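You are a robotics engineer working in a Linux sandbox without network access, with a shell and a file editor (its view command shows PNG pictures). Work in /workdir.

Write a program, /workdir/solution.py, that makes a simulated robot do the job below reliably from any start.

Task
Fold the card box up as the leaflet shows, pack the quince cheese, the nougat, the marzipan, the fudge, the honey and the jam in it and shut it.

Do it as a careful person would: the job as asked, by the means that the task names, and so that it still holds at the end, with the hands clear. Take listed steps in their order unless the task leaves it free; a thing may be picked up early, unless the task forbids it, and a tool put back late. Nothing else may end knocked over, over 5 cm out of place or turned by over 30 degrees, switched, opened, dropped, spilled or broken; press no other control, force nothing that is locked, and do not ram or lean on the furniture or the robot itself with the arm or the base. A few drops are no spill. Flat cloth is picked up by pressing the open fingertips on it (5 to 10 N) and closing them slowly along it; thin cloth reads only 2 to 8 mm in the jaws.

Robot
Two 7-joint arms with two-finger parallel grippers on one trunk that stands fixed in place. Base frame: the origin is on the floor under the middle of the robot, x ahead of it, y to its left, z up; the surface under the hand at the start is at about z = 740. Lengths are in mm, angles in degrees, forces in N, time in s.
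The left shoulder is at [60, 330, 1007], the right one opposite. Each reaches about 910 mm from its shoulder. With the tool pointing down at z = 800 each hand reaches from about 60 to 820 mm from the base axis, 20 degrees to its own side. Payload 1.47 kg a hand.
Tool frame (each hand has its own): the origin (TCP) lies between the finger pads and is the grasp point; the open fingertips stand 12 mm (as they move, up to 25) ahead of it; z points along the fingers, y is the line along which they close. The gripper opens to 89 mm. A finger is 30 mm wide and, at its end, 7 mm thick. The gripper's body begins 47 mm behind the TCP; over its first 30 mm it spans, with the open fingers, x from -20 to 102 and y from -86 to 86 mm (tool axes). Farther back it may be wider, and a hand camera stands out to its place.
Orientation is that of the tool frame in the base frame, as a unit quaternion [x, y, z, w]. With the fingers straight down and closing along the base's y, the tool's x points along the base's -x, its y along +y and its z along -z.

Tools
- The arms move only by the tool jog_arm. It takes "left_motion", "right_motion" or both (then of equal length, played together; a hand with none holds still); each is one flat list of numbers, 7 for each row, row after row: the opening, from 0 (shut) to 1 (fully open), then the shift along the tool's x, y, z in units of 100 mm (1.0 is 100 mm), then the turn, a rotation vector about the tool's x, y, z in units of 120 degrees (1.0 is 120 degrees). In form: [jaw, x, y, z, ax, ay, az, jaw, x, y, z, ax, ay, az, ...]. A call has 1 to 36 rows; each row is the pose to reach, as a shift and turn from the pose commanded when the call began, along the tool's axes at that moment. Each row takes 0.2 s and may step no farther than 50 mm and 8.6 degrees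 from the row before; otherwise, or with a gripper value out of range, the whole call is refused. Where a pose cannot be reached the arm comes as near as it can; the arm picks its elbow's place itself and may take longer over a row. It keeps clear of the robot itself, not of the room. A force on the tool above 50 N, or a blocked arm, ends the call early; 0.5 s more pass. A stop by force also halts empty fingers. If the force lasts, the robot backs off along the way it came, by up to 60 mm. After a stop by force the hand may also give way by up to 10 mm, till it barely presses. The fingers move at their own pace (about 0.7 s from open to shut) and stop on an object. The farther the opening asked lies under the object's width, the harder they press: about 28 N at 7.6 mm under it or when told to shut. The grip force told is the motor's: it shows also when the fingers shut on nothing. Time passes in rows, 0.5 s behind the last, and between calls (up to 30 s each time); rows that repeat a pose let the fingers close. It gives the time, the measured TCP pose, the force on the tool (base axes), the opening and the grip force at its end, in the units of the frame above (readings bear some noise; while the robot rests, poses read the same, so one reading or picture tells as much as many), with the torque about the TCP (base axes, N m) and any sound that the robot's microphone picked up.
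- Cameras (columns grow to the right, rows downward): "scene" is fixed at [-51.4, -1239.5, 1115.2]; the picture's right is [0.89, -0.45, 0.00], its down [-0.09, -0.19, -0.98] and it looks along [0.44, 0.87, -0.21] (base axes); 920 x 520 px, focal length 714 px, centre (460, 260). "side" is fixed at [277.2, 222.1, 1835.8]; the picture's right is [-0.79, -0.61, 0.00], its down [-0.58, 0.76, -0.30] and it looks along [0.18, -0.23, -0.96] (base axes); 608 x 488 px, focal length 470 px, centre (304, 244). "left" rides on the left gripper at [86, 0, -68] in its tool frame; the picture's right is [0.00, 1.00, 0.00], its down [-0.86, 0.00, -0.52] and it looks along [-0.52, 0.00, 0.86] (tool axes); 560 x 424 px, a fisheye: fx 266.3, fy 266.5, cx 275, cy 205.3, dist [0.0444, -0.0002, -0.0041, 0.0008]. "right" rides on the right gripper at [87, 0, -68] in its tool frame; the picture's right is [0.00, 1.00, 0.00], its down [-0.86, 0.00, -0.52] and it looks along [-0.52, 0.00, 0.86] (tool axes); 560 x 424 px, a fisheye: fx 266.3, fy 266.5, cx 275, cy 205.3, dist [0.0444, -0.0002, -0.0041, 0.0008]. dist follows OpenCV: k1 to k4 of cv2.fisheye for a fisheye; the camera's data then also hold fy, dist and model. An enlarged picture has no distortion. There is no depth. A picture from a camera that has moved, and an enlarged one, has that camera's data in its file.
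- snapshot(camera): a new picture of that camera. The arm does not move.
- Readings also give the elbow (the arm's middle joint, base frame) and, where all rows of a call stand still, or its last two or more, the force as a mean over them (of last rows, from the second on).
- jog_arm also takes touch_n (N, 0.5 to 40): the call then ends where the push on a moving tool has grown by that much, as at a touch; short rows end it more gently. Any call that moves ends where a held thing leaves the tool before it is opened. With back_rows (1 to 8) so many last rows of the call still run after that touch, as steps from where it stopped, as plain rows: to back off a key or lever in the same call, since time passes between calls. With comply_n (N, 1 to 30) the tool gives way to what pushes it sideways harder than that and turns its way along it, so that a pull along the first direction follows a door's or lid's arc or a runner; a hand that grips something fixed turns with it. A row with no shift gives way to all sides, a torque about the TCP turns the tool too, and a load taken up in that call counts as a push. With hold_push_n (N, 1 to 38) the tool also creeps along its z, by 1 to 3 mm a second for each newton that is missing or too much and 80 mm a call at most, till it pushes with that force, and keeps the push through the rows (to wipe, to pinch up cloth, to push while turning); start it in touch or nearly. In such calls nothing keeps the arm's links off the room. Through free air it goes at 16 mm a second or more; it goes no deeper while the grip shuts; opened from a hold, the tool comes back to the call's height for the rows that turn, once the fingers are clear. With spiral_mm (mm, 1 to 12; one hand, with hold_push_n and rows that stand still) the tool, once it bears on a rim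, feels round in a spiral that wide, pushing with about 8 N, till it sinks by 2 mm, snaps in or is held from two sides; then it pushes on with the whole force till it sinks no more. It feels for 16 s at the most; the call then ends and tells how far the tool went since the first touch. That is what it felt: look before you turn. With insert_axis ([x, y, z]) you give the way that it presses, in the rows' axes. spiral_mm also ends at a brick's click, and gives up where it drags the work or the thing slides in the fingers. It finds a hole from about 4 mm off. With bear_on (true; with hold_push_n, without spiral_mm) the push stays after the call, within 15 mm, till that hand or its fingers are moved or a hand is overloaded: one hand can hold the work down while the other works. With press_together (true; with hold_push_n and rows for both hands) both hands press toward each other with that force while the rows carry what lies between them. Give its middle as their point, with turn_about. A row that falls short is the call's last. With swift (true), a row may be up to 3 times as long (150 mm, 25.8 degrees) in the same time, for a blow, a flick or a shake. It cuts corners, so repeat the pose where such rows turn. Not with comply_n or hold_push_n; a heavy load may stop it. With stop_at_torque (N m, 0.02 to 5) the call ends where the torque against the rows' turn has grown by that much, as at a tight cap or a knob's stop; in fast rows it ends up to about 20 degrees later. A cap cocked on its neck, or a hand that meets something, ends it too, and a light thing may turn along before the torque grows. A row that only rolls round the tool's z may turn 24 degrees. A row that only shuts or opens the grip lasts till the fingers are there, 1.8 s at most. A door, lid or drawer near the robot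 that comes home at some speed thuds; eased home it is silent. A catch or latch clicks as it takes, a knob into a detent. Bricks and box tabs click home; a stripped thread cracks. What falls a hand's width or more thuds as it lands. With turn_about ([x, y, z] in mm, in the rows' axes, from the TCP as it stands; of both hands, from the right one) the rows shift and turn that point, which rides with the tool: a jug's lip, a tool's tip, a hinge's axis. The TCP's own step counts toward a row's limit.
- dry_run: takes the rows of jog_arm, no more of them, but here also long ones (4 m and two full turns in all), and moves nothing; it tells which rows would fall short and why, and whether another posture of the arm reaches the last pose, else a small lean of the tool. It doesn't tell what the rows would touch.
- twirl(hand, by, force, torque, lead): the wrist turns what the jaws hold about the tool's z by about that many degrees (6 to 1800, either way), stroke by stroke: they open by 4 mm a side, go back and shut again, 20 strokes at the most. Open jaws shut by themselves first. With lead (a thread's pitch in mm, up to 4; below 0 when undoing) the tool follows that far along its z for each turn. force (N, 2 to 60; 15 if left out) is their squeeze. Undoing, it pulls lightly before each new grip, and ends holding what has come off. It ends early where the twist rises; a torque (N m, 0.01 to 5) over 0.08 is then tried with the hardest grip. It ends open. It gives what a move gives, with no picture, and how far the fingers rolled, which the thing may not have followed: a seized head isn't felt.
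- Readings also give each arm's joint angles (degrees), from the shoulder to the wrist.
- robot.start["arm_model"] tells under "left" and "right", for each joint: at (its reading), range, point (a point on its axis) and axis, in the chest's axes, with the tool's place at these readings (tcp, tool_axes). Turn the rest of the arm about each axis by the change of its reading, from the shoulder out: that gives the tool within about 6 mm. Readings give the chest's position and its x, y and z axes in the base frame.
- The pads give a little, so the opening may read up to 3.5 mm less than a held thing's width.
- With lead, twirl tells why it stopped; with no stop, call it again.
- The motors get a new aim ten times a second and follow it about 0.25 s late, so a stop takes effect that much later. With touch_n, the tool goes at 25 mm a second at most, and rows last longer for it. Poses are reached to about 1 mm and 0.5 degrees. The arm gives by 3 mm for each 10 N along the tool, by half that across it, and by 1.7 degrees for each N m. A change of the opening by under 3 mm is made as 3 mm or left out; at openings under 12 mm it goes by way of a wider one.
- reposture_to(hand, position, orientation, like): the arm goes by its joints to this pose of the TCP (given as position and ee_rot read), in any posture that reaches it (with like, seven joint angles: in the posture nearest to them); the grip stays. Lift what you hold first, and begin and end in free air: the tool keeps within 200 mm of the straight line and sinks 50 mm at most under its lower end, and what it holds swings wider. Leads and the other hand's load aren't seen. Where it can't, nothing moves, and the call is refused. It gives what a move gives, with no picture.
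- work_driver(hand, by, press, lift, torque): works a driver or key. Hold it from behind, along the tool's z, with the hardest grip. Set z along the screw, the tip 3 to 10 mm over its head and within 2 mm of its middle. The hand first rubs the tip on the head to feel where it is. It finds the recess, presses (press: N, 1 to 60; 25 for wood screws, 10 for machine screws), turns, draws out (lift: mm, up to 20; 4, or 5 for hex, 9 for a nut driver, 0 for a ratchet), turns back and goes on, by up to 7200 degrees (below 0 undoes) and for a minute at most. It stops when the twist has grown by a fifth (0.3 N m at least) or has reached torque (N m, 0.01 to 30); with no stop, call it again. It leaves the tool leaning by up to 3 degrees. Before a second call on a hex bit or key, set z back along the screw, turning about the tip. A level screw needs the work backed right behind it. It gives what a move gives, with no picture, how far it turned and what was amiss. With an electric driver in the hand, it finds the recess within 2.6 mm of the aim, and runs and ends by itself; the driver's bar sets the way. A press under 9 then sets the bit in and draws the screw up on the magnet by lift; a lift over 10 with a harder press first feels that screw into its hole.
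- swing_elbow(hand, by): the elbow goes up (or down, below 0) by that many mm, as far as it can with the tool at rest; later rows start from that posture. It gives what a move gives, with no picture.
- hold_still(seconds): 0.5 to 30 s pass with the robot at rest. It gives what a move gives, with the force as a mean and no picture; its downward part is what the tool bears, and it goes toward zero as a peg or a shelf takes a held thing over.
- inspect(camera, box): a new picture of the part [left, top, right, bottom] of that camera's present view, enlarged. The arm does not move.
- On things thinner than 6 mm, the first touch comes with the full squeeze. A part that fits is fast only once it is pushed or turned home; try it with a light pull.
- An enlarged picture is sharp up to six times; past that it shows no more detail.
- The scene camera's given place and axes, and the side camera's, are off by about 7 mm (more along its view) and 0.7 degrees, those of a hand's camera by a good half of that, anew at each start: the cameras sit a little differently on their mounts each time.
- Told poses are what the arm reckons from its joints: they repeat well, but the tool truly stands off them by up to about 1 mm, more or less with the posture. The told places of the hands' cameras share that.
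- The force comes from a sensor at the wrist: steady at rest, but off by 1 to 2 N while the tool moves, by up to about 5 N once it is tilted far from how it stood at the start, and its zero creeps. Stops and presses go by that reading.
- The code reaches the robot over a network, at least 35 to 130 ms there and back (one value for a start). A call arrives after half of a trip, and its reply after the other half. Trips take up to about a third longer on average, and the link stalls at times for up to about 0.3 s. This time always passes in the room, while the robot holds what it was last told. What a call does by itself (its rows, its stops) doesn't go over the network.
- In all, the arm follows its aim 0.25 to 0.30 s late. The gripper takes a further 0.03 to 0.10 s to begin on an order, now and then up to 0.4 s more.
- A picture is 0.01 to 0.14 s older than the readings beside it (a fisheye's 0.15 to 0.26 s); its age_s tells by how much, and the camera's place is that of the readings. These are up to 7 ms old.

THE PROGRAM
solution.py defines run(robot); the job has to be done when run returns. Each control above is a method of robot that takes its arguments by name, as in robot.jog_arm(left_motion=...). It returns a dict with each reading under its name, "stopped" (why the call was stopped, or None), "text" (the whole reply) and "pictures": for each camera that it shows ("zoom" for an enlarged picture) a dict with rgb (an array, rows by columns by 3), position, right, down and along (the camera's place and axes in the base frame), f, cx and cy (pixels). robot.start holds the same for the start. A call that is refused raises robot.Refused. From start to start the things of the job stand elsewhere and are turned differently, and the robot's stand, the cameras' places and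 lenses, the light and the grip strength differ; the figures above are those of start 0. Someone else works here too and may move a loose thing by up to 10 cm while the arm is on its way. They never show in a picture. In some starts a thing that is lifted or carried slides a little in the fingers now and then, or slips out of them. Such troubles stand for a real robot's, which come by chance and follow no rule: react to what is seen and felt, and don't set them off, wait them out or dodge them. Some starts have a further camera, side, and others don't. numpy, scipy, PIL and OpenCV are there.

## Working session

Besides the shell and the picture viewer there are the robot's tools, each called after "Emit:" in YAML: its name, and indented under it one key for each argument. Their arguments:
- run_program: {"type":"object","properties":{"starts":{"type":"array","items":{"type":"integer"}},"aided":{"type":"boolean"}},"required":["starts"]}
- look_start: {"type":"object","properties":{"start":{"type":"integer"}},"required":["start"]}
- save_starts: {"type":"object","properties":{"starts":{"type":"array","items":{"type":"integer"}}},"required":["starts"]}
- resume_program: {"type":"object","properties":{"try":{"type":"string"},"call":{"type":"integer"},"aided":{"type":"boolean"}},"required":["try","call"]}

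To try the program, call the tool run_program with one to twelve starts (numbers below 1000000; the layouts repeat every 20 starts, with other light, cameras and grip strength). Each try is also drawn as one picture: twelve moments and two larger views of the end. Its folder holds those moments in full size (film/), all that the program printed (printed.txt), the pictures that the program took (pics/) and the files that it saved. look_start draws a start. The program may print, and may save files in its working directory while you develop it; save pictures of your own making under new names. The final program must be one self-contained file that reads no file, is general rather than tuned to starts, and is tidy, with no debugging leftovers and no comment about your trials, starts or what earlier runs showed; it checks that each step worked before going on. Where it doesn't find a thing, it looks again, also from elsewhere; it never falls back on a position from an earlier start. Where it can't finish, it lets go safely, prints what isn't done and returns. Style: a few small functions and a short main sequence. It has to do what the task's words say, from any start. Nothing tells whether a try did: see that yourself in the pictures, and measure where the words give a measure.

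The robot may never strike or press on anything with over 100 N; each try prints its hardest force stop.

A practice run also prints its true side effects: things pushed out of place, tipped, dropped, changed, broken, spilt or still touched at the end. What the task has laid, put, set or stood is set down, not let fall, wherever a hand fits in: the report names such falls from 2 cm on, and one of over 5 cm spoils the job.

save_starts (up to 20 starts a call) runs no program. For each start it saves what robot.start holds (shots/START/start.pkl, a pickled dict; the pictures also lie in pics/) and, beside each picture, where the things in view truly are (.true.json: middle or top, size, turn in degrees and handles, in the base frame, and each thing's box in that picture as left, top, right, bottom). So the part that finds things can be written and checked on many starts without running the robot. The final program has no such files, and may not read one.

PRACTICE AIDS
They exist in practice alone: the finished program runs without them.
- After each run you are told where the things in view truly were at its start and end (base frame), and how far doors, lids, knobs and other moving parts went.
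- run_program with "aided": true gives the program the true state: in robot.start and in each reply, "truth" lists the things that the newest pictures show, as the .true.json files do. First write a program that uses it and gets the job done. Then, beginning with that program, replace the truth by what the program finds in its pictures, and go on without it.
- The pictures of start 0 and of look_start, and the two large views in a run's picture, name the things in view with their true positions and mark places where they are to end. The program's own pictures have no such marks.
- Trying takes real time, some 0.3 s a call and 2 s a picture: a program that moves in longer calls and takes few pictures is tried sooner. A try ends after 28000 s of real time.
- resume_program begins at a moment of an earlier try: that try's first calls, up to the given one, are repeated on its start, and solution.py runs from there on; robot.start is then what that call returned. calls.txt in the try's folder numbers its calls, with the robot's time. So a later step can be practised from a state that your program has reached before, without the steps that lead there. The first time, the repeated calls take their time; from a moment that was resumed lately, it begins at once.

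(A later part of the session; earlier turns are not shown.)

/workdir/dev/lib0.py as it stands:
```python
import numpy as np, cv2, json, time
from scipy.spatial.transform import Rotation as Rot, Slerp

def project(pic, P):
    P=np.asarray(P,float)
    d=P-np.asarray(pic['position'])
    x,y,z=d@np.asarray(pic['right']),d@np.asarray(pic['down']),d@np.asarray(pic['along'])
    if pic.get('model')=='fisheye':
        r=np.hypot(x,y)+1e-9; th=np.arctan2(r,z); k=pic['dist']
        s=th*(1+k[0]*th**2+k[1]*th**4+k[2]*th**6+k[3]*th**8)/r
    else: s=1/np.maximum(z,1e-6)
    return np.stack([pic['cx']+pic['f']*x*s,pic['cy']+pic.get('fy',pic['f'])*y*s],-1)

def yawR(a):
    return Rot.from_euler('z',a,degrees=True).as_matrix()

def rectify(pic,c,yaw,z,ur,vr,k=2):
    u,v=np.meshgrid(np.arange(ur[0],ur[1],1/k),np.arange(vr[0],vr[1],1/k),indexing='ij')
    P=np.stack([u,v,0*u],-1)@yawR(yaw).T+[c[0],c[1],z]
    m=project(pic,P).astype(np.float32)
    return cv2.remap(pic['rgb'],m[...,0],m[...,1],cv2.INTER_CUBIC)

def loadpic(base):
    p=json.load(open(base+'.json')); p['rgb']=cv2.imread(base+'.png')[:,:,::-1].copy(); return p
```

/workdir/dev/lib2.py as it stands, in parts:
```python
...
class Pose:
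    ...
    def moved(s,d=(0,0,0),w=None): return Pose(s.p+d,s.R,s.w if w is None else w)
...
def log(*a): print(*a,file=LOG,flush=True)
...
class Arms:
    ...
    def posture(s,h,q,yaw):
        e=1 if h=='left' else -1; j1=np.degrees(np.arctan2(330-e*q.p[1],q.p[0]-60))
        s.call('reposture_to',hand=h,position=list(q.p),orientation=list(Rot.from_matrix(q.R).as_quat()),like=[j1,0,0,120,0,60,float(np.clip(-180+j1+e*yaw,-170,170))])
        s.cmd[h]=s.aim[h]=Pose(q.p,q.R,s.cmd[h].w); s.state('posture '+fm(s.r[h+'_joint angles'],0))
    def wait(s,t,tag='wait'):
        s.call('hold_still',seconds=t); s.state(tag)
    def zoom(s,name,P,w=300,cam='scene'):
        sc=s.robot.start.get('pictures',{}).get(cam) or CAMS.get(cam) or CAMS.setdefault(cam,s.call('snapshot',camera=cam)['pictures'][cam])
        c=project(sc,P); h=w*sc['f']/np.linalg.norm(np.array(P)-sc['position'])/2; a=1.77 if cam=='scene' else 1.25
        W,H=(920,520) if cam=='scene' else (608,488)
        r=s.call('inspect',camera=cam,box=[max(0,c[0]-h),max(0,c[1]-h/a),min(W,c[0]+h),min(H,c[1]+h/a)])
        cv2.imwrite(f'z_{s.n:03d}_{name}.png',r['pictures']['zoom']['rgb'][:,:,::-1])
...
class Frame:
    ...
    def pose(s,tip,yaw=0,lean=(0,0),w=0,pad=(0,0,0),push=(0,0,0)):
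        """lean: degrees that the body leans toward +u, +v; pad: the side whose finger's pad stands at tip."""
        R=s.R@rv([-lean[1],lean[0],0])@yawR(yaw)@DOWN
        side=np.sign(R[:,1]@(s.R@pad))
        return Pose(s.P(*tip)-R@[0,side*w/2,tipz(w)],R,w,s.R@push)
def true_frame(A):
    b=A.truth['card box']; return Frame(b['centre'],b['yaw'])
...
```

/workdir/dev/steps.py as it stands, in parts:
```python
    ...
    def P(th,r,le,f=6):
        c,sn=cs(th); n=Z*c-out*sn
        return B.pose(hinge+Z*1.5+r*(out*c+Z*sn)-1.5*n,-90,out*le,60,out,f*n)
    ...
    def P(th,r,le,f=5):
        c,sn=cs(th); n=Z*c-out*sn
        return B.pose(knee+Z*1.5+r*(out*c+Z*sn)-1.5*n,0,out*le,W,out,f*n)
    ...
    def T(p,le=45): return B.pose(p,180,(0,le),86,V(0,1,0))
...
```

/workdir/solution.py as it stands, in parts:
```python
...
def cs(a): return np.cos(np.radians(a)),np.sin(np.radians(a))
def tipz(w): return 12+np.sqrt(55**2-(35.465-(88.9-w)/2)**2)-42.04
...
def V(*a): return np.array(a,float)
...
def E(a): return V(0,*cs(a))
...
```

```bash
cd /workdir; cat dev/steps.py; echo ------; cat dev/exp.py; echo -----; cat dev/mk.sh dev/rep dev/last; cat dev/fake.py
```

```text
def V(*a): return np.array(a,float)
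def rise(A,h,z=130):
    c=A.cmd[h]; return Pose([*A.aim[h].p[:2],TABLE+z],c.R,c.w)
def park(A,B,h,yaw=0,w=0):
    e=1 if h=='left' else -1
    A.go(**{h:[rise(A,h),B.pose((0,e*250,130),yaw,w=w)]},tag='park')
def hold(A,B,h,at,lean,f=30,yaw=0):
    P=lambda z,push=(0,0,0): B.pose((*at,z),yaw,lean,push=push)
    A.go(**{h:[P(100),P(14)]},tag='to hold'); A.go(**{h:[P(5.5),P(5.5,(0,0,-18))]},speed=40,tag='touch')
    m=A.measured(h); keep=lambda side: Pose(m.p,A.cmd[h].R,0,B.R@(V(0,0,-f)+side))
    A.go(**{h:keep(0)},tag='hold')
    return keep
def edge_lift(A,B,h,g,keep,hinge,out,L,yaw,N,W=60,lift=4,top=75,start=100,fade=(1,.75,.5,.25),lag=(0,2,6)):
    P=lambda a,z,push=(0,0,0): B.pose(hinge+out*a+Z*z,yaw,out*5,W,out,push)
    A.go(**{h:[P(L+9+(start<50)*12,start),P(L+9,8)]},tag='to edge')
    A.go(**{h:[P(L+9,0,-2*Z),P(L,0,-2*Z),P(L,0,-2*Z-N*out)],g:[keep(0),keep(0),keep(out*N*.6)]},speed=40,tag='load')
    f=B.R.T@A.force(h); e=B.R.T@(A.measured(h).p-P(L,0).p); da=e@out
    way=[];kp=[]
    for th in (0,6,12,19,26,33,40,47,54,62,75):
        if th>top: break
        c,s=cs(th); n=N*np.interp(th,[12,28,45,75],fade); l=lift*min(1,th/12)
        push=-n*(out*c+Z*s)+l*(Z*c-out*s)
        way.append(P(L*c+da,L*s-np.interp(th,[45,62,75],lag),push)); kp.append(keep(-out*(push@out)*.6))
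    A.go(**{h:way,g:kp},speed=60,tag='lift')
def fold_side(A,s):
    B=true_frame(A); out=V(s,0,0); hinge=V(s*106.5,-10,0)
    keep=hold(A,B,'left',(-s*66,35),(-s*12,20))
    edge_lift(A,B,'right','left',keep,hinge,out,51.5,-90,18)
    B=true_frame(A)
    def P(th,r,le,f=6):
        c,sn=cs(th); n=Z*c-out*sn
        return B.pose(hinge+Z*1.5+r*(out*c+Z*sn)-1.5*n,-90,out*le,60,out,f*n)
    A.go(right=[P(90,38,8),P(110,38,14),P(131,40,20)],left=keep(out*3),speed=60,tag='over')
    A.go(right=[P(140,42,16,14),P(147,42,14,14)],left=keep(out*5),speed=40,tag='over2')
    A.wait(2); A.go(right=P(147,42,14,9),tag='ease'); A.wait(5)
    A.go(right=[P(130,42,14,5),P(105,40,12,3),P(75,45,8,0)],left=keep(0),speed=80,tag='back')
    park(A,B,'right',-90,60); A.go(left=rise(A,'left'),tag='free')
def fold_ear(A,B,h,s,e,end=148):
    """s: side (+-u), e: end (+-v)"""
    def Q(th,r,z=7):
        c,sn=cs(th); d=V(-s*sn,e*c,0); n=V(-s*c,-e*sn,0); k=max(th,0)
        return B.pose(V(s*106.5,e*88,z)+r*d-16.5*n,e*(90-s*(90-k)),-8*n,0)
    P=lambda u,v,w,z=20: B.pose((s*u,e*(v+15),z),e*90,(0,0),w,(-s,0,0))
    A.go(**{h:[Q(-35,46,90),Q(-35,46)]})
    A.go(**{h:[Q(-10,46),Q(15,46),Q(35,44)]},speed=80,tag='ear30')
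    A.go(**{h:[Q(60,36),Q(80,28,9),P(82,90,10,14),P(84,90,25,18),P(84,90,38),P(86,80,38),P(86,78,26)]},speed=80,tag='ear90')
    A.go(**{h:[P(88,88-18.5*np.tan(np.radians(end-90)),23)]},speed=80,tag='earend')
    A.go(**{h:[P(86,88,25)]},speed=80,tag='earback')
    A.go(**{h:[P(86,112,25),P(86,112,25)]},speed=60,tag='earoff')
    A.go(**{h:P(86,112,25,90)},tag='earfree')
def front(A,B,keep):
    out=V(0,-1,0); hinge=V(0,-91.5,0); knee=V(0,-143.5,0); W=86
    edge_lift(A,B,'right','left',keep,knee,out,53.5,0,20,W=W,fade=(1,.45,.2,0),lag=(0,1,4))
    B=true_frame(A)
    def P(th,r,le,f=5):
        c,sn=cs(th); n=Z*c-out*sn
        return B.pose(knee+Z*1.5+r*(out*c+Z*sn)-1.5*n,0,out*le,W,out,f*n)
    A.go(right=[P(90,38,8)],left=keep(out*3),speed=60,tag='knee90')
    A.go(right=[P(110,38,14),P(128,40,20)],speed=60,tag='over')
    A.wait(4)
    A.go(right=[P(100,40,12,3),P(65,45,8,0)],left=keep(0),speed=80,tag='back')
    edge_lift(A,B,'right','left',keep,hinge,out,55,0,18,W=W,start=30,top=62)
    B=true_frame(A)
    roll(A,B)
def roll(A,B):
    out=V(0,-1,0); hinge=V(0,-91.5,0); W=86
    PA=lambda a,z,w=W,le=5,push=(0,0): B.pose(hinge-out*a+Z*z,0,out*le,w,out,(0,*push))
    def S(a,aB,zB,le,push=(3,0)): return PA(a,zB-(aB-a)*np.tan(np.radians(le)),(aB-a)/cs(le)[0],le,push)
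    A.go(right=[PA(-15,46,W,12,(5,1)),PA(-5,44,W,20,(5,0))],speed=60,tag='up')
    A.go(right=[PA(-5,44,W,le,(4,0)) for le in (32,45,58)],speed=60,tag='lean')
    A.go(right=[PA(-5,44,w,58,(4,0)) for w in (76,68,68)],speed=60,tag='close'); A.zoom('close',B.P(0,-90,40))
    A.go(right=[S(-5,34,82,44)],speed=40,tag='150')
    A.go(right=[S(-5,36,70,33,(3,-2))],speed=40,tag='165')
    A.go(right=[S(-5,35,60,24,(2,-4))],speed=40,tag='180'); A.zoom('flat',B.P(0,-90,40))
    A.go(right=[S(-4,32,50,14,(2,-5))],speed=40,tag='195')
    A.go(right=[S(-3,25,38,4,(2,-5))],speed=40,tag='220'); A.zoom('down',B.P(0,-90,40))
    A.go(right=[S(-2,16,26,0,(1,-3))],speed=40,tag='250'); A.zoom('down',B.P(0,-90,40))
    PC=lambda a,z,w,le=0: B.pose(hinge-out*a+Z*z,0,out*le,w)
    A.go(right=[PC(3.5,18,0)]*4,speed=30,tag='pinch'); A.zoom('pinch',B.P(0,-90,40))
    A.go(right=[PC(3.5,18,30)]*3,speed=30,tag='open')
    A.go(right=rise(A,'right'),tag='free'); A.go(left=rise(A,'left'),tag='free'); A.zoom('done',B.P(0,-90,40))
def fold_flap(A,B,keep,hinge,out,L,yaw,N,end,wait,W=60,le=25):
    edge_lift(A,B,'left','right',keep,hinge,out,L,yaw,N,W=W)
    B=true_frame(A)
    def P(th,le,f=5,r=L-11):
        c,sn=cs(th); n=Z*c-out*sn
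        return B.pose(hinge+Z*1.5+r*(out*c+Z*sn)-1.5*n,yaw,out*le,W,out,f*n)
    A.go(left=[P(90,15)]+[P(t,le,7) for t in (110,130,145) if t<end]+[P(end,le,8)],right=keep(out*3),speed=60,tag='over')
    A.wait(wait)
    A.go(left=[P(t,le,2) for t in (140,120,100,80) if t<end]+[P(end*.45,12,0)],right=keep(0),speed=80,tag='back')
    A.go(left=rise(A,'left'),tag='free')
def clamp(A,B,f=15):
    P=lambda z,w,push=(0,0,0): B.pose((0,-88,z),0,(0,0),w,push=push)
    A.go(right=[P(100,36),P(18,36)],tag='to clamp')
    A.go(right=[P(18,0)]*4,tag='clamp')
    A.go(right=P(18,0,(0,0,-f)),tag='clamp2')
def unclamp(A,B):
    P=lambda z,w,push=(0,0,0): B.pose((0,-88,z),0,(0,0),w,push=push)
    A.go(right=[P(18,0),P(18,36),P(18,36),P(18,36),P(100,36)],tag='unclamp')
def overbend(A,B,h,hinge,out,L,yaw,th0,end,wait):
    def P(th,f=3,z=0):
        c,sn=cs(th); n=Z*c-out*sn
        return B.pose(hinge+Z*(1.5+z)+(L-8)*(out*c+Z*sn)-1.5*n+out*15,yaw,out*8,0,push=f*n)
    A.go(**{h:[P(th0,0,70),P(th0,0)]},tag='to over')
    A.go(**{h:[P(t) for t in np.arange(th0+20,end-10,20)]+[P(end,6)]},speed=60,tag='over')
    A.wait(wait)
    A.go(**{h:[P(t,0) for t in np.arange(end-20,70,-20)]+[P(70,0),P(70,0,70)]},speed=100,tag='back')
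def E(a): return V(0,*cs(a))
def raise_lid(A,B):
    H=V(0,91.5,1.5)
    def G(th,w,up=16,pull=0): return B.pose(H+224*E(th)+up*E(th+97),180,(0,-th-7),w,push=pull*E(th)+pull*.4*E(th+90))
    A.go(left=[G(0,30,80),G(0,30)],tag='to flap'); A.go(left=[G(0,0)]*4,tag='pinch')
    A.go(left=[G(t,0,pull=3) for t in np.linspace(0,47,7)[1:]],speed=120,tag='lid47'); A.wait(3)
    A.go(left=[G(t,0) for t in (38,30,22,14)]+[G(14,40)]*3+[G(14,40,55)],speed=150,tag='lid14')
    def T(p,le=45): return B.pose(p,180,(0,le),86,V(0,1,0))
    A.go(left=[T(V(0,360,100),10),T(V(0,350,40)),T(V(0,335,14)),T(V(0,298,14))],tag='under')
    A.go(left=[T(H+207*E(t)) for t in (14,24,34,44)],speed=120,tag='b44')
    A.go(left=[T(H+205*E(t),50) for t in (54,64,74,84,94)],speed=120,tag='b94')
    A.go(left=[T(H+203*E(105),50)],speed=80,tag='b105'); A.zoom('up',B.P(0,50,120),450)
    A.wait(7)
    A.go(left=[T(H+205*E(t),50) for t in (95,85,75,65,55)]+[T(H+290*E(50),50)],speed=150,tag='back')
    A.go(left=[B.pose((0,360,200),180,(0,10),60)],tag='off')
def turn_box(A,B,to):
    way=[Frame(B.c+(to.c-B.c)*k,B.yaw+(to.yaw-B.yaw)*k) for k in np.linspace(0,1,7)[1:]]
    A.go(right=[b.pose((0,-88,18),0,(0,0),0) for b in way],speed=80,turn=30,tag='turn')
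ITEMS={'quince cheese':('left',44,0,(0,38)),'nougat':('left',30,90,(-58,37)),'marzipan':('left',30,90,(58,37)),
       'honey':('right',48,None,(-58,-36)),'jam':('right',48,None,(58,-36)),'fudge':('right',44,0,(0,-28))}
def pack(A,B,name):
    h,w,off,at=ITEMS[name]; t=A.truth[name]; e=1 if h=='left' else -1; c=t['centre']
    j1=np.degrees(np.arctan2(330-e*c[1],c[0]-60))
    yaw=e*max(0,25-j1) if off is None else e*((e*(t['yaw']+off)-(25-j1))%180+25-j1)
    F=Frame(c,0); P=lambda z,w: F.pose((0,0,z),yaw,w=w)
    A.posture(h,P(110,w+25),yaw)
    A.go(**{h:[P(40,w+25),P(9,w+25)]},tag='down')
    A.go(**{h:[P(9,w-4)]*4},tag='grip')
    A.go(**{h:P(75,w-4)},tag='lift'); A.wait(.5)
    Q=lambda z,w: B.pose((*at,z),90,w=w)
    gate=B.pose((-e*250,0,75),90,w=w-4); mid=Pose((P(75,w-4).p+gate.p)/2,yawR((yaw+B.yaw+90)/2)@DOWN,w-4)
    A.go(**{h:[mid,gate,Q(75,w-4),Q(20,w-4)]},tag='carry')
    A.go(**{h:Q(11.5,w-4)},speed=40,tag='set')
    A.go(**{h:[Q(11.5,w+8)]*3+[Q(90,w+8),gate.moved(Z*15,w+8)]},tag='release')
def reear(A,B,h,s,e,end,wait):
    P=lambda u,v,w,z=20: B.pose((s*u,e*(v+15),z),e*90,(0,0),w,(-s,0,0))
    c,sn=cs(end); u=106.5-34*sn+1.5*c; v=88+34*c+1.5*sn
    A.go(**{h:[P(86,112,25,90),P(86,112,25)]})
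    A.go(**{h:[P(86,80,25),P(88,62,23),P(u,v,111-u)]},speed=80,tag='earend'); A.wait(wait)
    A.go(**{h:[P(86,70,25),P(86,100,25),P(86,100,25,90)]},speed=80,tag='earoff')
def close_lid(A,B):
    H=V(0,91.5,1.5)
    def G(be,la,u,up=0):
        p=H+51*E(be)+125*E(be+la)+22*E(be+la+90)+Z*up
        return {h:B.pose(p+V(s*u,0,0)+15*V(s*cs(25)[0],0,-cs(25)[1]),90+90*s,(s*25,0)) for h,s in (('left',-1),('right',1))}
    def go(way,**k): A.go(**{h:[g[h] for g in way] for h in HANDS},**k)
    A.posture('left',B.pose((-220,60,230),0),270); A.posture('right',B.pose((220,60,230),180),-270)
    go([G(38,6,140,80),G(38,6,135)],tag='beside')
    go([G(38,6,110),G(38,6,94)],speed=40,tag='squeeze'); A.zoom('squeeze',B.P(0,80,100),500)
    go([G(50,10,94),G(62,14,94)],speed=80,tag='62')
    go([G(75,18,94),G(87,22,94)],speed=80,tag='87')
    go([G(89,35,94),G(89,50,94)],speed=80,tag='l50'); A.zoom('l50',B.P(0,0,80),400)
    go([G(89,62,94),G(89,72,94)],speed=80,tag='l72'); A.zoom('l72',B.P(0,0,80),400)
    go([G(89,72,110)],speed=30,tag='let go'); go([G(89,72,150,40)],tag='off'); A.wait(3); A.zoom('off',B.P(0,0,80),400)
------
def main(A):
    B=true_frame(A)
    A.go(right=B.pose((250,0,90),90))
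    for n in ('jam','fudge'):
        for k in range(3):
            try: pack(A,B,n); break
            except Abort: A.wait(1); A.go(**{ITEMS[n][0]:rise(A,ITEMS[n][0])})
    A.zoom('packed',B.P(0,50,100),450,'side')
    close_lid(A,true_frame(A))
-----
#!/bin/bash
cd /workdir; cat dev/lib0.py dev/lib2.py dev/steps.py ${1:-dev/exp.py} > solution.py
#!/bin/bash
cd /workdir; d=$(dev/last); grep -v -E '^#[0-9]+ t[0-9]+ (park|to hold|to edge|) \|[^Fp]*$' $d/log.txt | cut -c1-${1:-190}; ls $d/z_* >/dev/null 2>&1 && python3 dev/mont.py - 'z_*' ${2:-600}
#!/bin/bash
ls -dt /workdir/runs/* | head -1
"""Offline echo robot: reports hand-hand clearance of solution.py."""
import sys,pickle,json,glob,os,numpy as np
from scipy.spatial import cKDTree
from scipy.spatial.transform import Rotation as Rot
os.chdir('/workdir/tmp'); sys.path.insert(0,'/workdir')
import solution as S
def box(x,y,z,d=7):
    g=np.stack(np.meshgrid(*[np.linspace(a,b,int((b-a)/d)+2) for a,b in (x,y,z)],indexing='ij'),-1)
    m=np.ones(g.shape[:3],bool); m[1:-1,1:-1,1:-1]=False; return g[m]
def shape(w):
    t=S.tipz(w); P={'finger':box((-15,15),(-w/2-14,w/2+14),(t-50,t)),'link':box((-20,20),(-max(55,w/2+42),max(55,w/2+42)),(-77,-35)),'cam':box((62,104),(-22,22),(-95,-52)),'camarm':box((30,75),(-15,15),(-140,-85)),
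     'body':box((-37,37),(-55,55),(-165,-60)),'block':box((-58,-35),(-25,25),(-145,-95)),'wrist':box((-42,42),(-42,42),(-290,-165))}
    return np.vstack(list(P.values())),sum(([k]*len(v) for k,v in P.items()),[])
class Fake:
    def __init__(s,n):
        s.start=pickle.load(open(f'/workdir/shots/{n}/start.pkl','rb')); T={}
        for f in glob.glob(f'/workdir/shots/{n}/pics/*.true.json'):
            for t in json.load(open(f))['things']: T[t['name']]=t
        s.start['truth']=list(T.values()); s.r=dict(s.start); s.r['text']=''; s.sh={}
    def check(s,rows,tag):
        best=(1e9,)
        for a,b in zip(rows['left'],rows['right']):
            if np.linalg.norm(a.p-b.p)>330: continue
            (pa,na),(pb,nb)=[s.sh.get(round(q.w/10)) or s.sh.setdefault(round(q.w/10),shape(min(88,q.w))) for q in (a,b)]
            d,i=cKDTree(pa@a.R.T+a.p).query(pb@b.R.T+b.p,distance_upper_bound=60); k=d.argmin()
            if d[k]<60: best=min(best,(d[k],na[i[k]],nb[k]))
        if best[0]<35: print(f'{tag}: clearance {best[0]:.0f} L.{best[1]} R.{best[2]}')
    def jog_arm(s,**k):
        for h in S.HANDS:
            m=k.get(h+'_motion')
            if m is None: continue
            m=np.array(m).reshape(-1,7); R=Rot.from_quat(s.r[h+'_ee_rot']); assert len(m)<=36
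            s.r[h+'_position']=list(s.r[h+'_position']+R.apply(m[-1,1:4]*100)); s.r[h+'_ee_rot']=list((R*Rot.from_rotvec(m[-1,4:]*120,degrees=True)).as_quat()); s.r[h+'_gripper_width']=m[-1,0]*88.9
        s.r['time_s']+=len(list(k.values())[0])/7*.2+.6
        return dict(s.r)
    def reposture_to(s,hand,position,orientation,like): s.r[hand+'_position']=position; s.r[hand+'_ee_rot']=orientation; return dict(s.r)
    def hold_still(s,seconds): s.r['time_s']+=seconds; return dict(s.r)
    def inspect(s,**k): return {'text':'','pictures':{'zoom':s.start['pictures']['left']}}
    def snapshot(s,camera): return {'text':'','pictures':s.start['pictures']}
F=Fake(int(sys.argv[1]) if len(sys.argv)>1 else 11); S.Arms.give=lambda s,h: (lambda F:0*F); S.run(F); print('time',F.r['time_s'])
```

```bash
cd /workdir; ls runs | tail -5; d=$(dev/last); ls $d $d/film | head -60; cat $d/log.txt | tail -22 | cut -c1-200; ls tmp | head -80; nproc; free -g
```

```text
049_start11
050_start11
051_start11
052_start11
053_start11
/workdir/runs/053_start11:
calls.txt
data.txt
film
film.png
full.txt
log.txt
pics
printed.txt
solution.py
z_027_packed.png
z_033_squeeze.png
z_037_l50.png
z_039_l72.png
z_043_off.png

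/workdir/runs/053_start11/film:
00_358s.png
01_378s.png
02_378s.png
03_401s.png
04_423s.png
05_446s.png
06_446s.png
07_471s.png
08_497s.png
09_501s.png
10_501s.png
11_515s.png
#15 t465 carry | (409,60)y-90 Lbe=89 Lfe=90 Lw=65 Ls=90 Rbe=90 Rfe=90 Rw=66 Rs=90 | L:w0 R:e(-26,-304,55)w40 stopped in row 7 (right hand): the held thing left the tool;
#16 t467 wait | (409,60)y-90 Lbe=89 Lfe=90 Lw=65 Ls=90 Rbe=90 Rfe=90 Rw=66 Rs=90 | L:w0 R:e(-26,-304,55)w40 
#17 t469  | (409,60)y-90 fw=89 iw=92 Lfe=90 Ls=90 Rbe=90 Rfe=90 Rs=90 wt=87 | L:w0 R:w40 
#18 t471 posture (37,-32,-25,161,-17,50,-90) | (409,60)y-90 Lbe=89 Lfe=90 Lw=65 Ls=90 Rbe=90 Rfe=90 Rs=90 wt=87 | L:w0 R:w40 
#19 t472 down | (409,60)y-90 iw=92 Lbe=89 Lfe=90 Lw=65 Ls=90 Rbe=90 Rfe=90 Rs=90 | L:w0 R:w69 
#20 t474 grip | (409,60)y-90 iw=92 Lbe=89 Lfe=90 Lw=65 Ls=90 Rbe=90 Rfe=90 Rs=90 | L:w0 R:w44 
#21 t475 lift | (409,60)y-90 Lbe=89 Lfe=90 Lw=65 Ls=90 Rbe=90 Rfe=90 Rs=90 wt=87 | L:w0 R:w44 
#22 t476 wait | (409,60)y-90 Lbe=89 Lfe=90 Lw=65 Ls=90 Rbe=90 Rfe=90 Rs=90 wt=87 | L:w0 R:w44 
#23 t480 carry | (409,60)y-90 fw=89 iw=92 Lbe=89 Lfe=90 Ls=90 Rfe=90 Rs=90 wt=87 | L:w0 R:w44 
#24 t482 set | (409,60)y-90 fw=89 iw=92 Lbe=89 Lfe=90 Ls=90 Rfe=90 Rs=90 wt=87 | L:w0 R:e(1,2,5)F(-2,-2,9)w43 
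#25 t484 release | (409,60)y-90 Lbe=89 Lfe=90 Lw=65 Ls=90 Rbe=90 Rfe=90 Rw=66 Rs=90 | L:w0 R:w52 
#28 t491 posture (4,-12,3,125,1,67,96) | (409,60)y-90 Lbe=89 Lw=65 Ls=90 Rbe=90 Rfe=90 Rw=66 Rs=90 wt=87 | L:w0 R:w52 
#29 t497 posture (22,-6,1,119,0,67,112) | (409,60)y-90 Lbe=89 Lw=65 Ls=90 lid=6 flap=97 Rbe=90 Rw=66 Rs=90 | L:w0 R:w52 
#30 t500 beside | (409,60)y-90 bw=38 Lbe=89 Lw=65 lid=6 flap=97 Rbe=90 Rw=66 | L:w0 R:w0 
#31 t501 squeeze | (409,60)y-90 bw=37 Lbe=89 Lw=104 lid=6 flap=97 Rbe=90 Rw=105 | L:e(1,4,1)F(1,5,-0)w0 R:e(1,-3,-1)F(0,-5,0)w0 
#34 t503 62 | (409,60)y-90 bw=62 Lbe=89 Lw=105 lid=11 flap=97 Rbe=90 Rw=106 Rs=90 | L:e(1,2,1)F(0,4,0)w0 R:e(2,-2,0)F(1,-3,1)w0 
#35 t505 87 | (408,60)y-90 Lbe=90 Lw=105 Ls=90 lid=14 flap=97 Rbe=90 Rw=105 Rs=90 | L:e(1,1,1)F(0,4,-0)w0 R:e(1,-1,0)F(1,-3,0)w0 
#36 t507 l50 | (408,60)y-90 iw=92 Lbe=89 Lfe=90 Ls=90 Rbe=90 Rfe=90 Rs=90 wt=87 | L:w0 R:w0 
#38 t509 l72 | (408,60)y-90 iw=92 Lbe=89 Lfe=90 Ls=90 Rbe=90 Rfe=90 Rs=90 wt=87 | L:w0 R:w0 
#40 t510 let go | (408,60)y-90 iw=92 Lbe=89 Lfe=90 Ls=90 Rbe=90 Rfe=90 Rs=90 wt=87 | L:w0 R:w0 
#41 t511 off | (408,60)y-90 iw=92 Lbe=89 Lfe=90 Ls=90 Rbe=90 Rfe=90 Rs=90 wt=87 | L:w0 R:w0 
#42 t514 wait | (408,60)y-90 iw=92 Lbe=89 Lfe=90 Ls=90 Rbe=90 Rfe=90 Rs=90 wt=87 | L:w0 R:w0 
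all_left.png
all_right.png
all_scene.png
all_side.png
data.txt
full.txt
g.png
leaf.png
log.txt
m.png
plan.png
rect.png
z_004_lid.png
z_008_up.png
z_010_over.png
z_010_tilt.png
z_010_up.png
z_011_flat.png
z_011_up.png
z_012_over.png
z_012_up.png
z_013_flat.png
z_014_flat.png
z_014_lid.png
z_014_up.png
z_015_abort.png
z_015_down.png
z_015_flat.png
z_016_abort.png
z_016_lift.png
z_017_down.png
z_018_down.png
z_018_over.png
z_019_down.png
z_019_pinch.png
z_020_close.png
z_020_turned.png
z_021_ears.png
z_021_over.png
z_021_pinch.png
z_021_up.png
z_022_done.png
z_022_flat.png
z_022_pinch.png
z_023_over.png
z_023_pinch.png
z_024_flat.png
z_024_lift.png
z_025_done.png
z_026_done.png
z_026_down.png
z_026_over.png
z_026_up.png
z_027_done.png
z_027_down.png
z_027_lift.png
z_029_close.png
z_029_down.png
z_029_lift.png
z_030_pinch.png
z_031_close.png
z_031_flat.png
z_031_pinch.png
z_033_close.png
z_034_done.png
z_034_down.png
z_035_done.png
z_035_ears.png
z_035_flat.png
z_036_ears.png
z_037_flat.png
z_037_pinch.png
z_038_down.png
z_040_down.png
z_040_up.png
z_041_done.png
z_041_up.png
z_042_down.png
z_042_pinch.png
z_043_flat.png
2
               total        used        free      shared  buff/cache   available
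Mem:               3           0           3           0           0           3
Swap:              0           0           0
```

View /workdir/tmp/m.png

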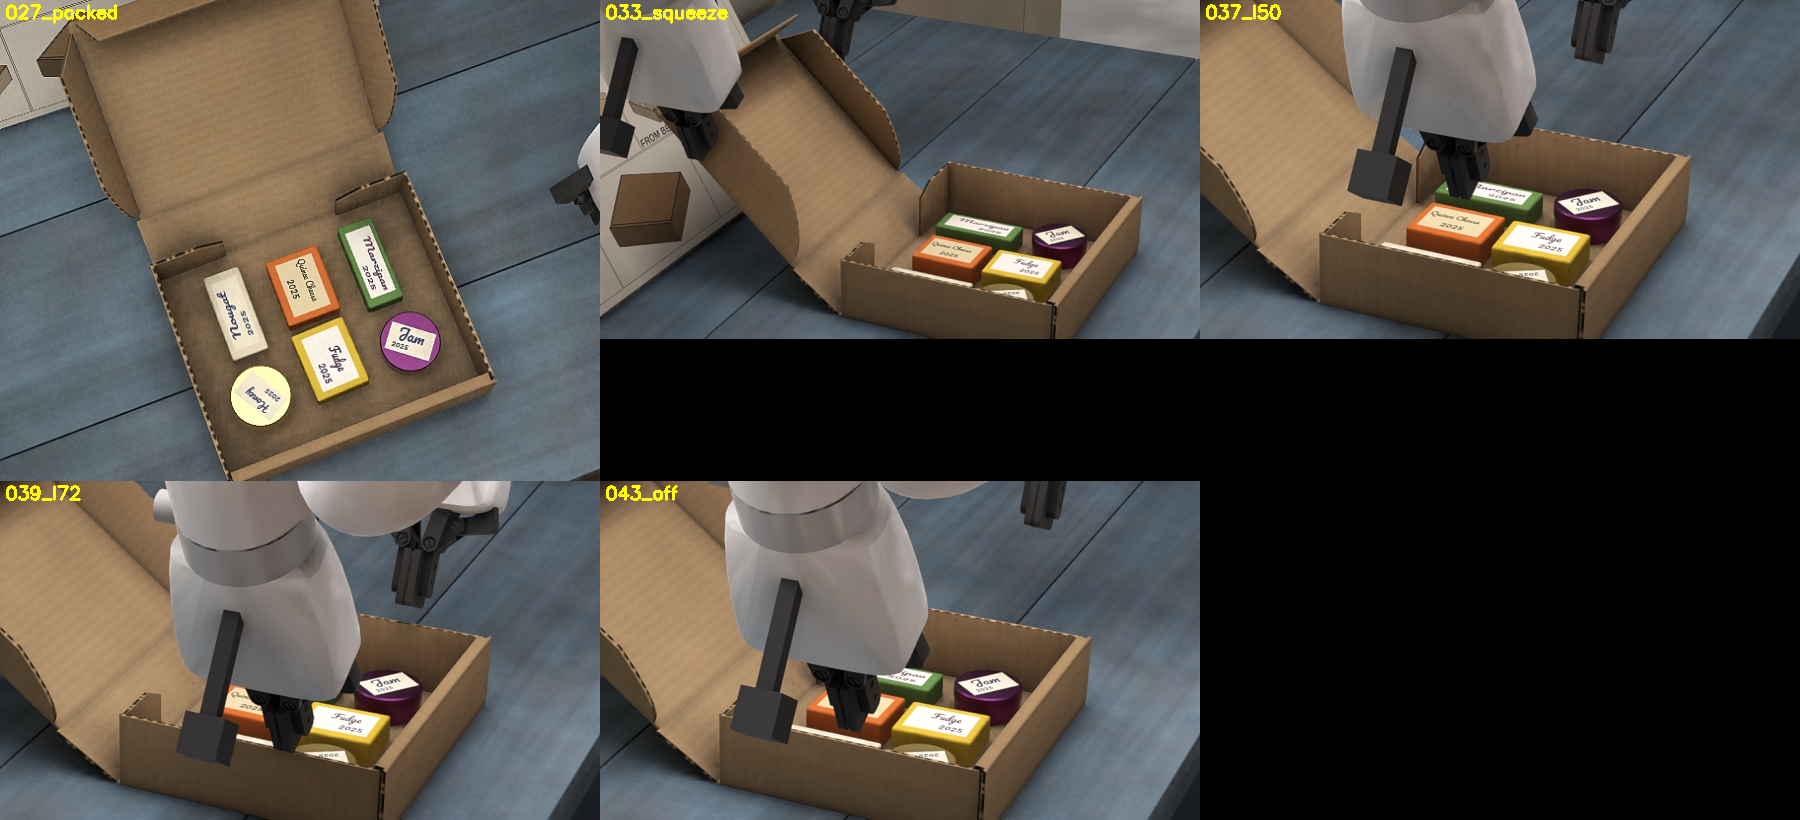

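```bash
cd /workdir; cat > tmp/vee.py <<'E'
import sys; sys.path.insert(0,'/workdir'); import os; os.chdir('/workdir/tmp')
import numpy as np
from solution import *
def finger(w,side):
    t=tipz(w); return np.array([[x,side*(w/2+y*min(13.5,7+k*.55)),t-k] for x in np.linspace(-15,15,7) for y in (0,.5,1) for k in range(0,50,2)])
def vee(th,L,back,ro,w,uB=98,dB=110):
    # s=+1 side; tool frame in (u,v,z); y axis points to finger A
    t=-V(cs(L)[1]*cs(back)[0],cs(L)[1]*cs(back)[1],cs(L)[0]); h=np.cross(t,Z); h/=np.linalg.norm(h); up=np.cross(h,t)
    y=h*cs(ro)[0]+up*cs(ro)[1]; R=np.stack([np.cross(y,t),y,t],1)
    M=np.stack([V(1,0,0),E(th),E(th+90)])@R
    a,b=finger(w,1)@M.T,finger(w,-1)@M.T
    k=b[:,0].argmin(); off=V(uB-b[k,0],dB-b[k,1],0); a=a+off; b=b+off
    m=a[:,0]<103.5
    if not m.any(): return print(th,'A misses',a[:,0].min())
    j=np.where(m)[0][a[m,2].argmax()]; dz=-1.5-a[j,2]; a[:,2]+=dz; b[:,2]+=dz; off[2]=dz
    near=b[:,0]<uB+3
    print(f'th{th} L{L} back{back} ro{ro} w{w}: A contact',a[j],'A inboard',round(103.5-a[:,0].min()),'B',b[k],'B depth range',b[near,2].min().round(),b[near,2].max().round(),'tcp',off,'x',R[:,0].round(2)*10)
for r in [(44,60,0,10,60),(44,60,0,20,70),(44,60,10,15,60),(44,60,20,10,50),(44,55,20,10,50),(44,50,30,10,50),(44,50,30,20,60),(44,45,30,20,70),(70,50,30,20,45),(70,45,30,20,45),(90,45,30,20,35),(90,45,30,30,40),(110,45,30,30,35),(135,45,30,40,35),(135,40,20,50,40),(160,40,20,60,45),(160,35,10,70,50),(180,35,0,90,50)]: vee(*r)
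E
python3 tmp/vee.py
```

```text
th44 L60 back0 ro10 w60: A contact [103.2 162.9  -1.5] A inboard 11 B [ 98.  110.   28.7] B depth range 25.0 34.0 tcp [120.8 134.6   7.9] x [-4.9 -1.7  8.5]
th44 L60 back0 ro20 w70: A contact [103.3 178.7  -1.5] A inboard 19 B [ 98.  110.   22.1] B depth range 18.0 25.0 tcp [115.  142.5   1. ] x [-4.7 -3.4  8.1]
th44 L60 back10 ro15 w60: A contact [102.5 171.3  -1.5] A inboard 25 B [ 98.  110.   20.9] B depth range 17.0 24.0 tcp [113.3 139.1  -0.9] x [-4.3 -3.4  8.4]
th44 L60 back20 ro10 w50: A contact [103.1 165.4  -1.5] A inboard 29 B [ 98.  110.   19.3] B depth range 15.0 23.0 tcp [112.  136.1  -2.8] x [-4.  -3.3  8.5]
th44 L55 back20 ro10 w50: A contact [102.7 167.4  -1.5] A inboard 30 B [ 98.  110.   16.9] B depth range 13.0 19.0 tcp [111.7 137.5  -3.5] x [-4.7 -3.6  8.1]
th44 L50 back30 ro10 w50: A contact [100.4 177.9  -1.5] A inboard 39 B [ 98. 110.  12.] B depth range 8.0 14.0 tcp [105.2 140.1  -8. ] x [-4.6 -4.7  7.5]
th44 L50 back30 ro20 w60: A contact [ 90.2 186.   -1.5] A inboard 50 B [ 98.  110.    7.1] B depth range 2.0 8.0 tcp [ 97.3 144.6 -11.8] x [-3.5 -6.   7.2]
th44 L45 back30 ro20 w70: A contact [ 79.8 192.4  -1.5] A inboard 58 B [ 98.  110.    7.4] B depth range 3.0 8.0 tcp [ 91.6 146.9 -12.2] x [-4.  -6.3  6.6]
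th70 L50 back30 ro20 w45: A contact [ 68.3 131.9  -1.5] A inboard 40 B [ 98.  110.   24.2] B depth range 20.0 26.0 tcp [103.9 131.   -4. ] x [-3.5 -6.   7.2]
th70 L45 back30 ro20 w45: A contact [ 67.4 130.9  -1.5] A inboard 41 B [ 98.  110.   24.1] B depth range 20.0 26.0 tcp [103.  132.6  -3.1] x [-4.  -6.3  6.6]
th90 L45 back30 ro20 w35: A contact [ 74.2 118.5  -1.5] A inboard 34 B [ 98.  110.   22.8] B depth range 20.0 25.0 tcp [107.1 121.4  -7.4] x [-4.  -6.3  6.6]
th90 L45 back30 ro30 w40: A contact [ 68.4 124.1  -1.5] A inboard 40 B [ 98.  110.   21.4] B depth range 14.0 23.0 tcp [102.  124.7  -9.6] x [-2.8 -7.4  6.1]
th110 L45 back30 ro30 w35: A contact [ 72.1 114.8  -1.5] A inboard 37 B [ 98.  110.   21.6] B depth range 17.0 24.0 tcp [104.1 113.2 -11.2] x [-2.8 -7.4  6.1]
th135 L45 back30 ro40 w35: A contact [ 70.8 110.5  -1.5] A inboard 38 B [ 98.  110.   20.5] B depth range 17.0 23.0 tcp [101.5 101.8 -11.7] x [-1.5 -8.3  5.4]
th135 L40 back20 ro50 w40: A contact [ 67.1 112.5  -1.5] A inboard 42 B [ 98.  110.   23.8] B depth range 20.0 26.0 tcp [100.  106.7 -10.5] x [-2.  -8.9  4.1]
th160 L40 back20 ro60 w45: A contact [ 62.3 108.3  -1.5] A inboard 47 B [ 98.  110.   25.8] B depth range 22.0 28.0 tcp [95.1 95.5 -6.7] x [-0.6 -9.4  3.2]
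th160 L35 back10 ro70 w50: A contact [ 57.1 109.7  -1.5] A inboard 52 B [ 98.  110.   27.3] B depth range 23.0 29.0 tcp [92.  99.3 -7.5] x [-1.1 -9.7  2. ]
th180 L35 back0 ro90 w50: A contact [ 57.  125.   -1.5] A inboard 52 B [ 98.  110.   27.2] B depth range 24.0 29.0 tcp [ 90.5 110.   -5.7] x [ -0. -10.   0.]
```

```bash
cd /workdir; cat >> dev/steps.py <<'E'
def finger(w,side):
    t=tipz(w); return np.array([[x,side*(w/2+y*min(13.5,7+k*.55)),t-k] for x in (-15,0,15) for y in (0,1) for k in range(0,50,1)])
VEE=np.array([(44,55,20,12,55),(70,50,20,18,42),(90,45,20,25,36),(110,45,20,32,34),(135,40,20,48,37),(160,38,15,62,42),(180,30,0,90,50)],float)
def vee(B,be,la,uB=98,gap=0,wider=0,dB=110):
    th=be+la; L,back,ro,w=[np.interp(th,VEE[:,0],c) for c in VEE.T[1:]]; w+=wider
    t=-V(cs(L)[1]*cs(back)[0],cs(L)[1]*cs(back)[1],cs(L)[0]); h=np.cross(t,Z); h/=np.linalg.norm(h)
    y=h*cs(ro)[0]+np.cross(h,t)*cs(ro)[1]; R=np.stack([np.cross(y,t),y,t],1); N=np.stack([V(1,0,0),E(th),E(th+90)])
    a,b=finger(w,1)@(N@R).T,finger(w,-1)@(N@R).T
    k=b[:,0].argmin(); off=V(98+wider*.8-b[k,0],dB-b[k,1],0); a=a+off
    off[2]=-1.5-gap-a[a[:,0]<103.5,2].max(); off[0]+=uB-98
    p=V(0,91.5,1.5)+51*E(be)+off@N; m=np.diag([-1.,1,1])
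    return {'right':Pose(B.P(*p),B.R@R,w),'left':Pose(B.P(*(m@p)),B.R@m@R@np.diag([1.,-1,1]),w)}
def close_lid(A,B):
    def go(way,**k): A.go(**{h:[g[h] for g in way] for h in HANDS},**k)
    g=vee(B,38,6,160,8)
    A.posture('left',B.pose((-260,120,200),90),0); A.posture('right',B.pose((260,120,200),90),0)
    go([g],tag='beside'); log(A.r['left_joint angles'],A.r['right_joint angles'])
    go([vee(B,38,6,120,6),vee(B,38,6,98,3)],speed=50,tag='squeeze'); A.zoom('squeeze',B.P(0,80,100),500)
    go([vee(B,50,9),vee(B,62,12)],speed=80,tag='62')
    go([vee(B,75,15),vee(B,87,19)],speed=80,tag='87'); A.zoom('87',B.P(0,80,100),500)
    go([vee(B,88,28),vee(B,88,38),vee(B,88,48)],speed=80,tag='l48'); A.zoom('l48',B.P(0,0,80),400)
    go([vee(B,88,60),vee(B,88,72)],speed=80,tag='l72'); A.zoom('l72',B.P(0,0,80),400)
    go([vee(B,88,72,wider=25)]*3,speed=30,tag='let go')
    go([vee(B,88,80,wider=25)],speed=40,tag='l80'); A.zoom('l80',B.P(0,0,80),400)
    go([vee(B,90,90,wider=25)],speed=40,tag='l90'); A.zoom('l90',B.P(0,0,80),400)
    go([{h:q.moved(Z*d) for h,q in vee(B,90,90,wider=25).items()} for d in (10,90)],tag='off'); A.wait(3); A.zoom('off',B.P(0,0,80),400)
E
cat > dev/exp.py <<'E'
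def main(A):
    close_lid(A,true_frame(A))
E
dev/mk.sh; python3 dev/fake.py 11; sed -n 240,250p runs/053_start11/calls.txt | cut -c1-100
```

```text
time 20.200000000000003
240 481.5 s jog_arm
241 484.5 s jog_arm
242 484.6 s snapshot
243 484.7 s inspect
244 490.8 s reposture_to
245 496.7 s reposture_to
246 499.5 s jog_arm
247 501.3 s jog_arm
248 501.4 s snapshot
249 501.5 s inspect
250 503.3 s jog_arm
```

Emit:
resume_program:
  try: "053_start11"
  call: 243
  aided: true

```text
start 11: the program ran to its end; ended at 513 s after 18 calls; force stops 0; side effects: sweets fudge was dropped, not set down; fudge was let fall 5 cm into its place; picture: runs/054_start11/film.png
truly, at the start (base frame, mm): card box middle [422.0, 18.0, 741.0], turned -1.0 degrees; quince cheese middle [314.0, 449.0, 750.0], turned 50.0 degrees; card box inside top [422.0, 19.0, 743.0], turned -1.0 degrees; nougat middle [455.0, 439.0, 749.0], turned 58.0 degrees; marzipan middle [617.0, 451.0, 749.0], turned -80.0 degrees; fudge middle [296.0, -303.0, 750.0], turned 82.0 degrees; honey middle [452.0, -295.0, 751.0], turned 9.0 degrees; jam middle [675.0, -236.0, 751.0], turned -145.0 degrees; card box inner wall middle [419.0, -157.0, 741.0], turned to -0.0 degrees (shut 90.0, open 0.0); card box wall top middle [420.0, -129.0, 741.0], turned to -0.0 degrees (shut 90.0, open 0.0); card box front wall middle [420.0, -100.0, 741.0], turned to -0.0 degrees (shut 90.0, open 0.0); card box lid middle [426.0, 247.0, 741.0], turned to 0.0 degrees (shut 90.0, open 0.0); card box back wall middle [424.0, 135.0, 741.0], turned to -0.0 degrees (shut 90.0, open 0.0); card box right front ear middle [552.0, -102.0, 741.0], turned to -0.0 degrees (shut 90.0, open 0.0); card box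 left lid wing middle [304.0, 252.0, 741.0], turned to 0.0 degrees (shut 90.0, open 0.0); card box right lid wing middle [548.0, 248.0, 741.0], turned to 0.0 degrees (shut 90.0, open 0.0)
truly, at the end (base frame, mm): card box middle [260.0, 190.0, 741.0], turned -90.0 degrees; quince cheese middle [303.0, 185.0, 753.0], turned 179.0 degrees; card box inside top [262.0, 190.0, 743.0], turned -90.0 degrees; nougat middle [300.0, 244.0, 752.0], turned -90.0 degrees; marzipan middle [303.0, 126.0, 752.0], turned 91.0 degrees; honey middle [216.0, 266.0, 754.0], turned 2.0 degrees; jam middle [233.0, 123.0, 754.0], turned -125.0 degrees; card box right side middle [260.0, 84.0, 767.0], turned to 90.0 degrees (shut 90.0, open 0.0); card box left side middle [261.0, 297.0, 767.0], turned to 89.1 degrees (shut 90.0, open 0.0); card box right front ear middle [171.0, 113.0, 767.0], turned to 89.6 degrees (shut 90.0, open 0.0); card box left front ear middle [172.0, 268.0, 767.0], turned to 89.6 degrees (shut 90.0, open 0.0); card box wall top middle [172.0, 191.0, 793.0], turned to 88.7 degrees (shut 90.0, open 0.0); card box inner wall middle [176.0, 190.0, 768.0], turned to 90.5 degrees (shut 90.0, open 0.0); card box left back ear middle [349.0, 268.0, 767.0], turned to 88.7 degrees (shut 90.0, open 0.0); card box right back ear middle [349.0, 112.0, 767.0], turned to 88.9 degrees (shut 90.0, open 0.0); card box front wall middle [168.0, 191.0, 767.0], turned to 89.4 degrees (shut 90.0, open 0.0)
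truly, parts that move: card box inner wall turns from 90 (shut) to 0 (open) degrees: -0 at the start, -0 to 92.4 on the way, 90.5 at the end; card box wall top turns from 90 (shut) to 0 (open) degrees: -0 at the start, -0 to 88.7 on the way, 88.7 at the end; card box front wall turns from 90 (shut) to 0 (open) degrees: -0 at the start, -0 to 89.4 on the way, 89.4 at the end; card box lid turns from 90 (shut) to 0 (open) degrees: 0 at the start, 0 to 6.4 on the way, 4.9 at the end; card box back wall turns from 90 (shut) to 0 (open) degrees: -0 at the start, -0 to 37.8 on the way, 12.3 at the end; card box right front ear turns from 90 (shut) to 0 (open) degrees: -0 at the start, -0 to 89.6 on the way, 89.6 at the end; card box left lid wing turns from 90 (shut) to 0 (open) degrees: 0 at the start, 0 to 65.3 on the way, 65.1 at the end; card box right lid wing turns from 90 (shut) to 0 (open) degrees: 0 at the start, 0 to 66.2 on the way, 61.3 at the end
```

```bash
cd /workdir; dev/rep
```

```text
#1 t491 posture (34,-38,-46,140,-28,71,-175) | (260,190)y-90 Lbe=89 Lfe=90 Lw=65 Ls=89 lid=5 Rbe=89 Rw=61 Rs=90 | L:w0 R:w53 
#2 t494 posture (42,-11,-2,129,-1,62,-140) | (260,190)y-90 Lbe=89 Lfe=90 Lw=65 Ls=89 lid=5 Rbe=89 Rw=61 Rs=90 | L:w0 R:w52 
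#3 t496 beside | (260,190)y-90 bw=12 Lbe=89 Lw=65 Ls=89 lid=5 flap=97 Rbe=89 Rw=61 | L:w55 R:w55 
[107.2, -51.4, -118.4, 104.1, 1.9, 79.6, -132.4] [25.5, 28.7, -6.1, 108.0, 66.7, 67.3, -143.6]
#4 t499 squeeze | (260,190)y-90 bw=12 Lbe=89 Lw=65 Ls=89 lid=5 flap=97 Rbe=89 Rw=61 | L:w55 R:w55 
#7 t502 62 | (260,190)y-90 bw=12 Lbe=89 Lw=65 Ls=89 lid=5 flap=97 Rbe=89 Rw=61 | L:w40 R:w41 
#8 t503 87 | (260,190)y-90 bw=12 Lbe=89 Lfe=90 Lw=65 Ls=89 Rbe=89 Rw=61 Rs=90 | L:w36 R:w35 
#10 t505 l48 | (260,190)y-90 bw=12 iw=90 Lbe=89 Lfe=90 Ls=89 Rbe=89 Rs=90 wt=89 | L:w36 R:w38 
#12 t509 l72 | (260,190)y-90 fw=89 iw=90 Lbe=89 Lfe=90 Ls=89 Rbe=89 Rs=90 wt=89 | L:w42 R:w41 
#14 t510 let go | (260,190)y-90 fw=89 iw=90 Lbe=89 Lfe=90 Ls=89 Rbe=89 Rs=90 wt=89 | L:w68 R:w67 
#15 t511 l80 | (260,190)y-90 fw=89 iw=90 Lbe=89 Lfe=90 Ls=89 Rbe=89 Rs=90 wt=89 | L:w71 R:w70 
#17 t513 l90 | (260,190)y-90 fw=89 iw=90 Lbe=89 Lfe=90 Ls=89 Rbe=89 Rs=90 wt=89 | L:e(11,2,6)w73 R:e(7,-2,4)w73  left hand out of reach, approached as far as the arm can: row 4 (row 4: the a
ABORT l90
/workdir/runs/054_start11 6
```

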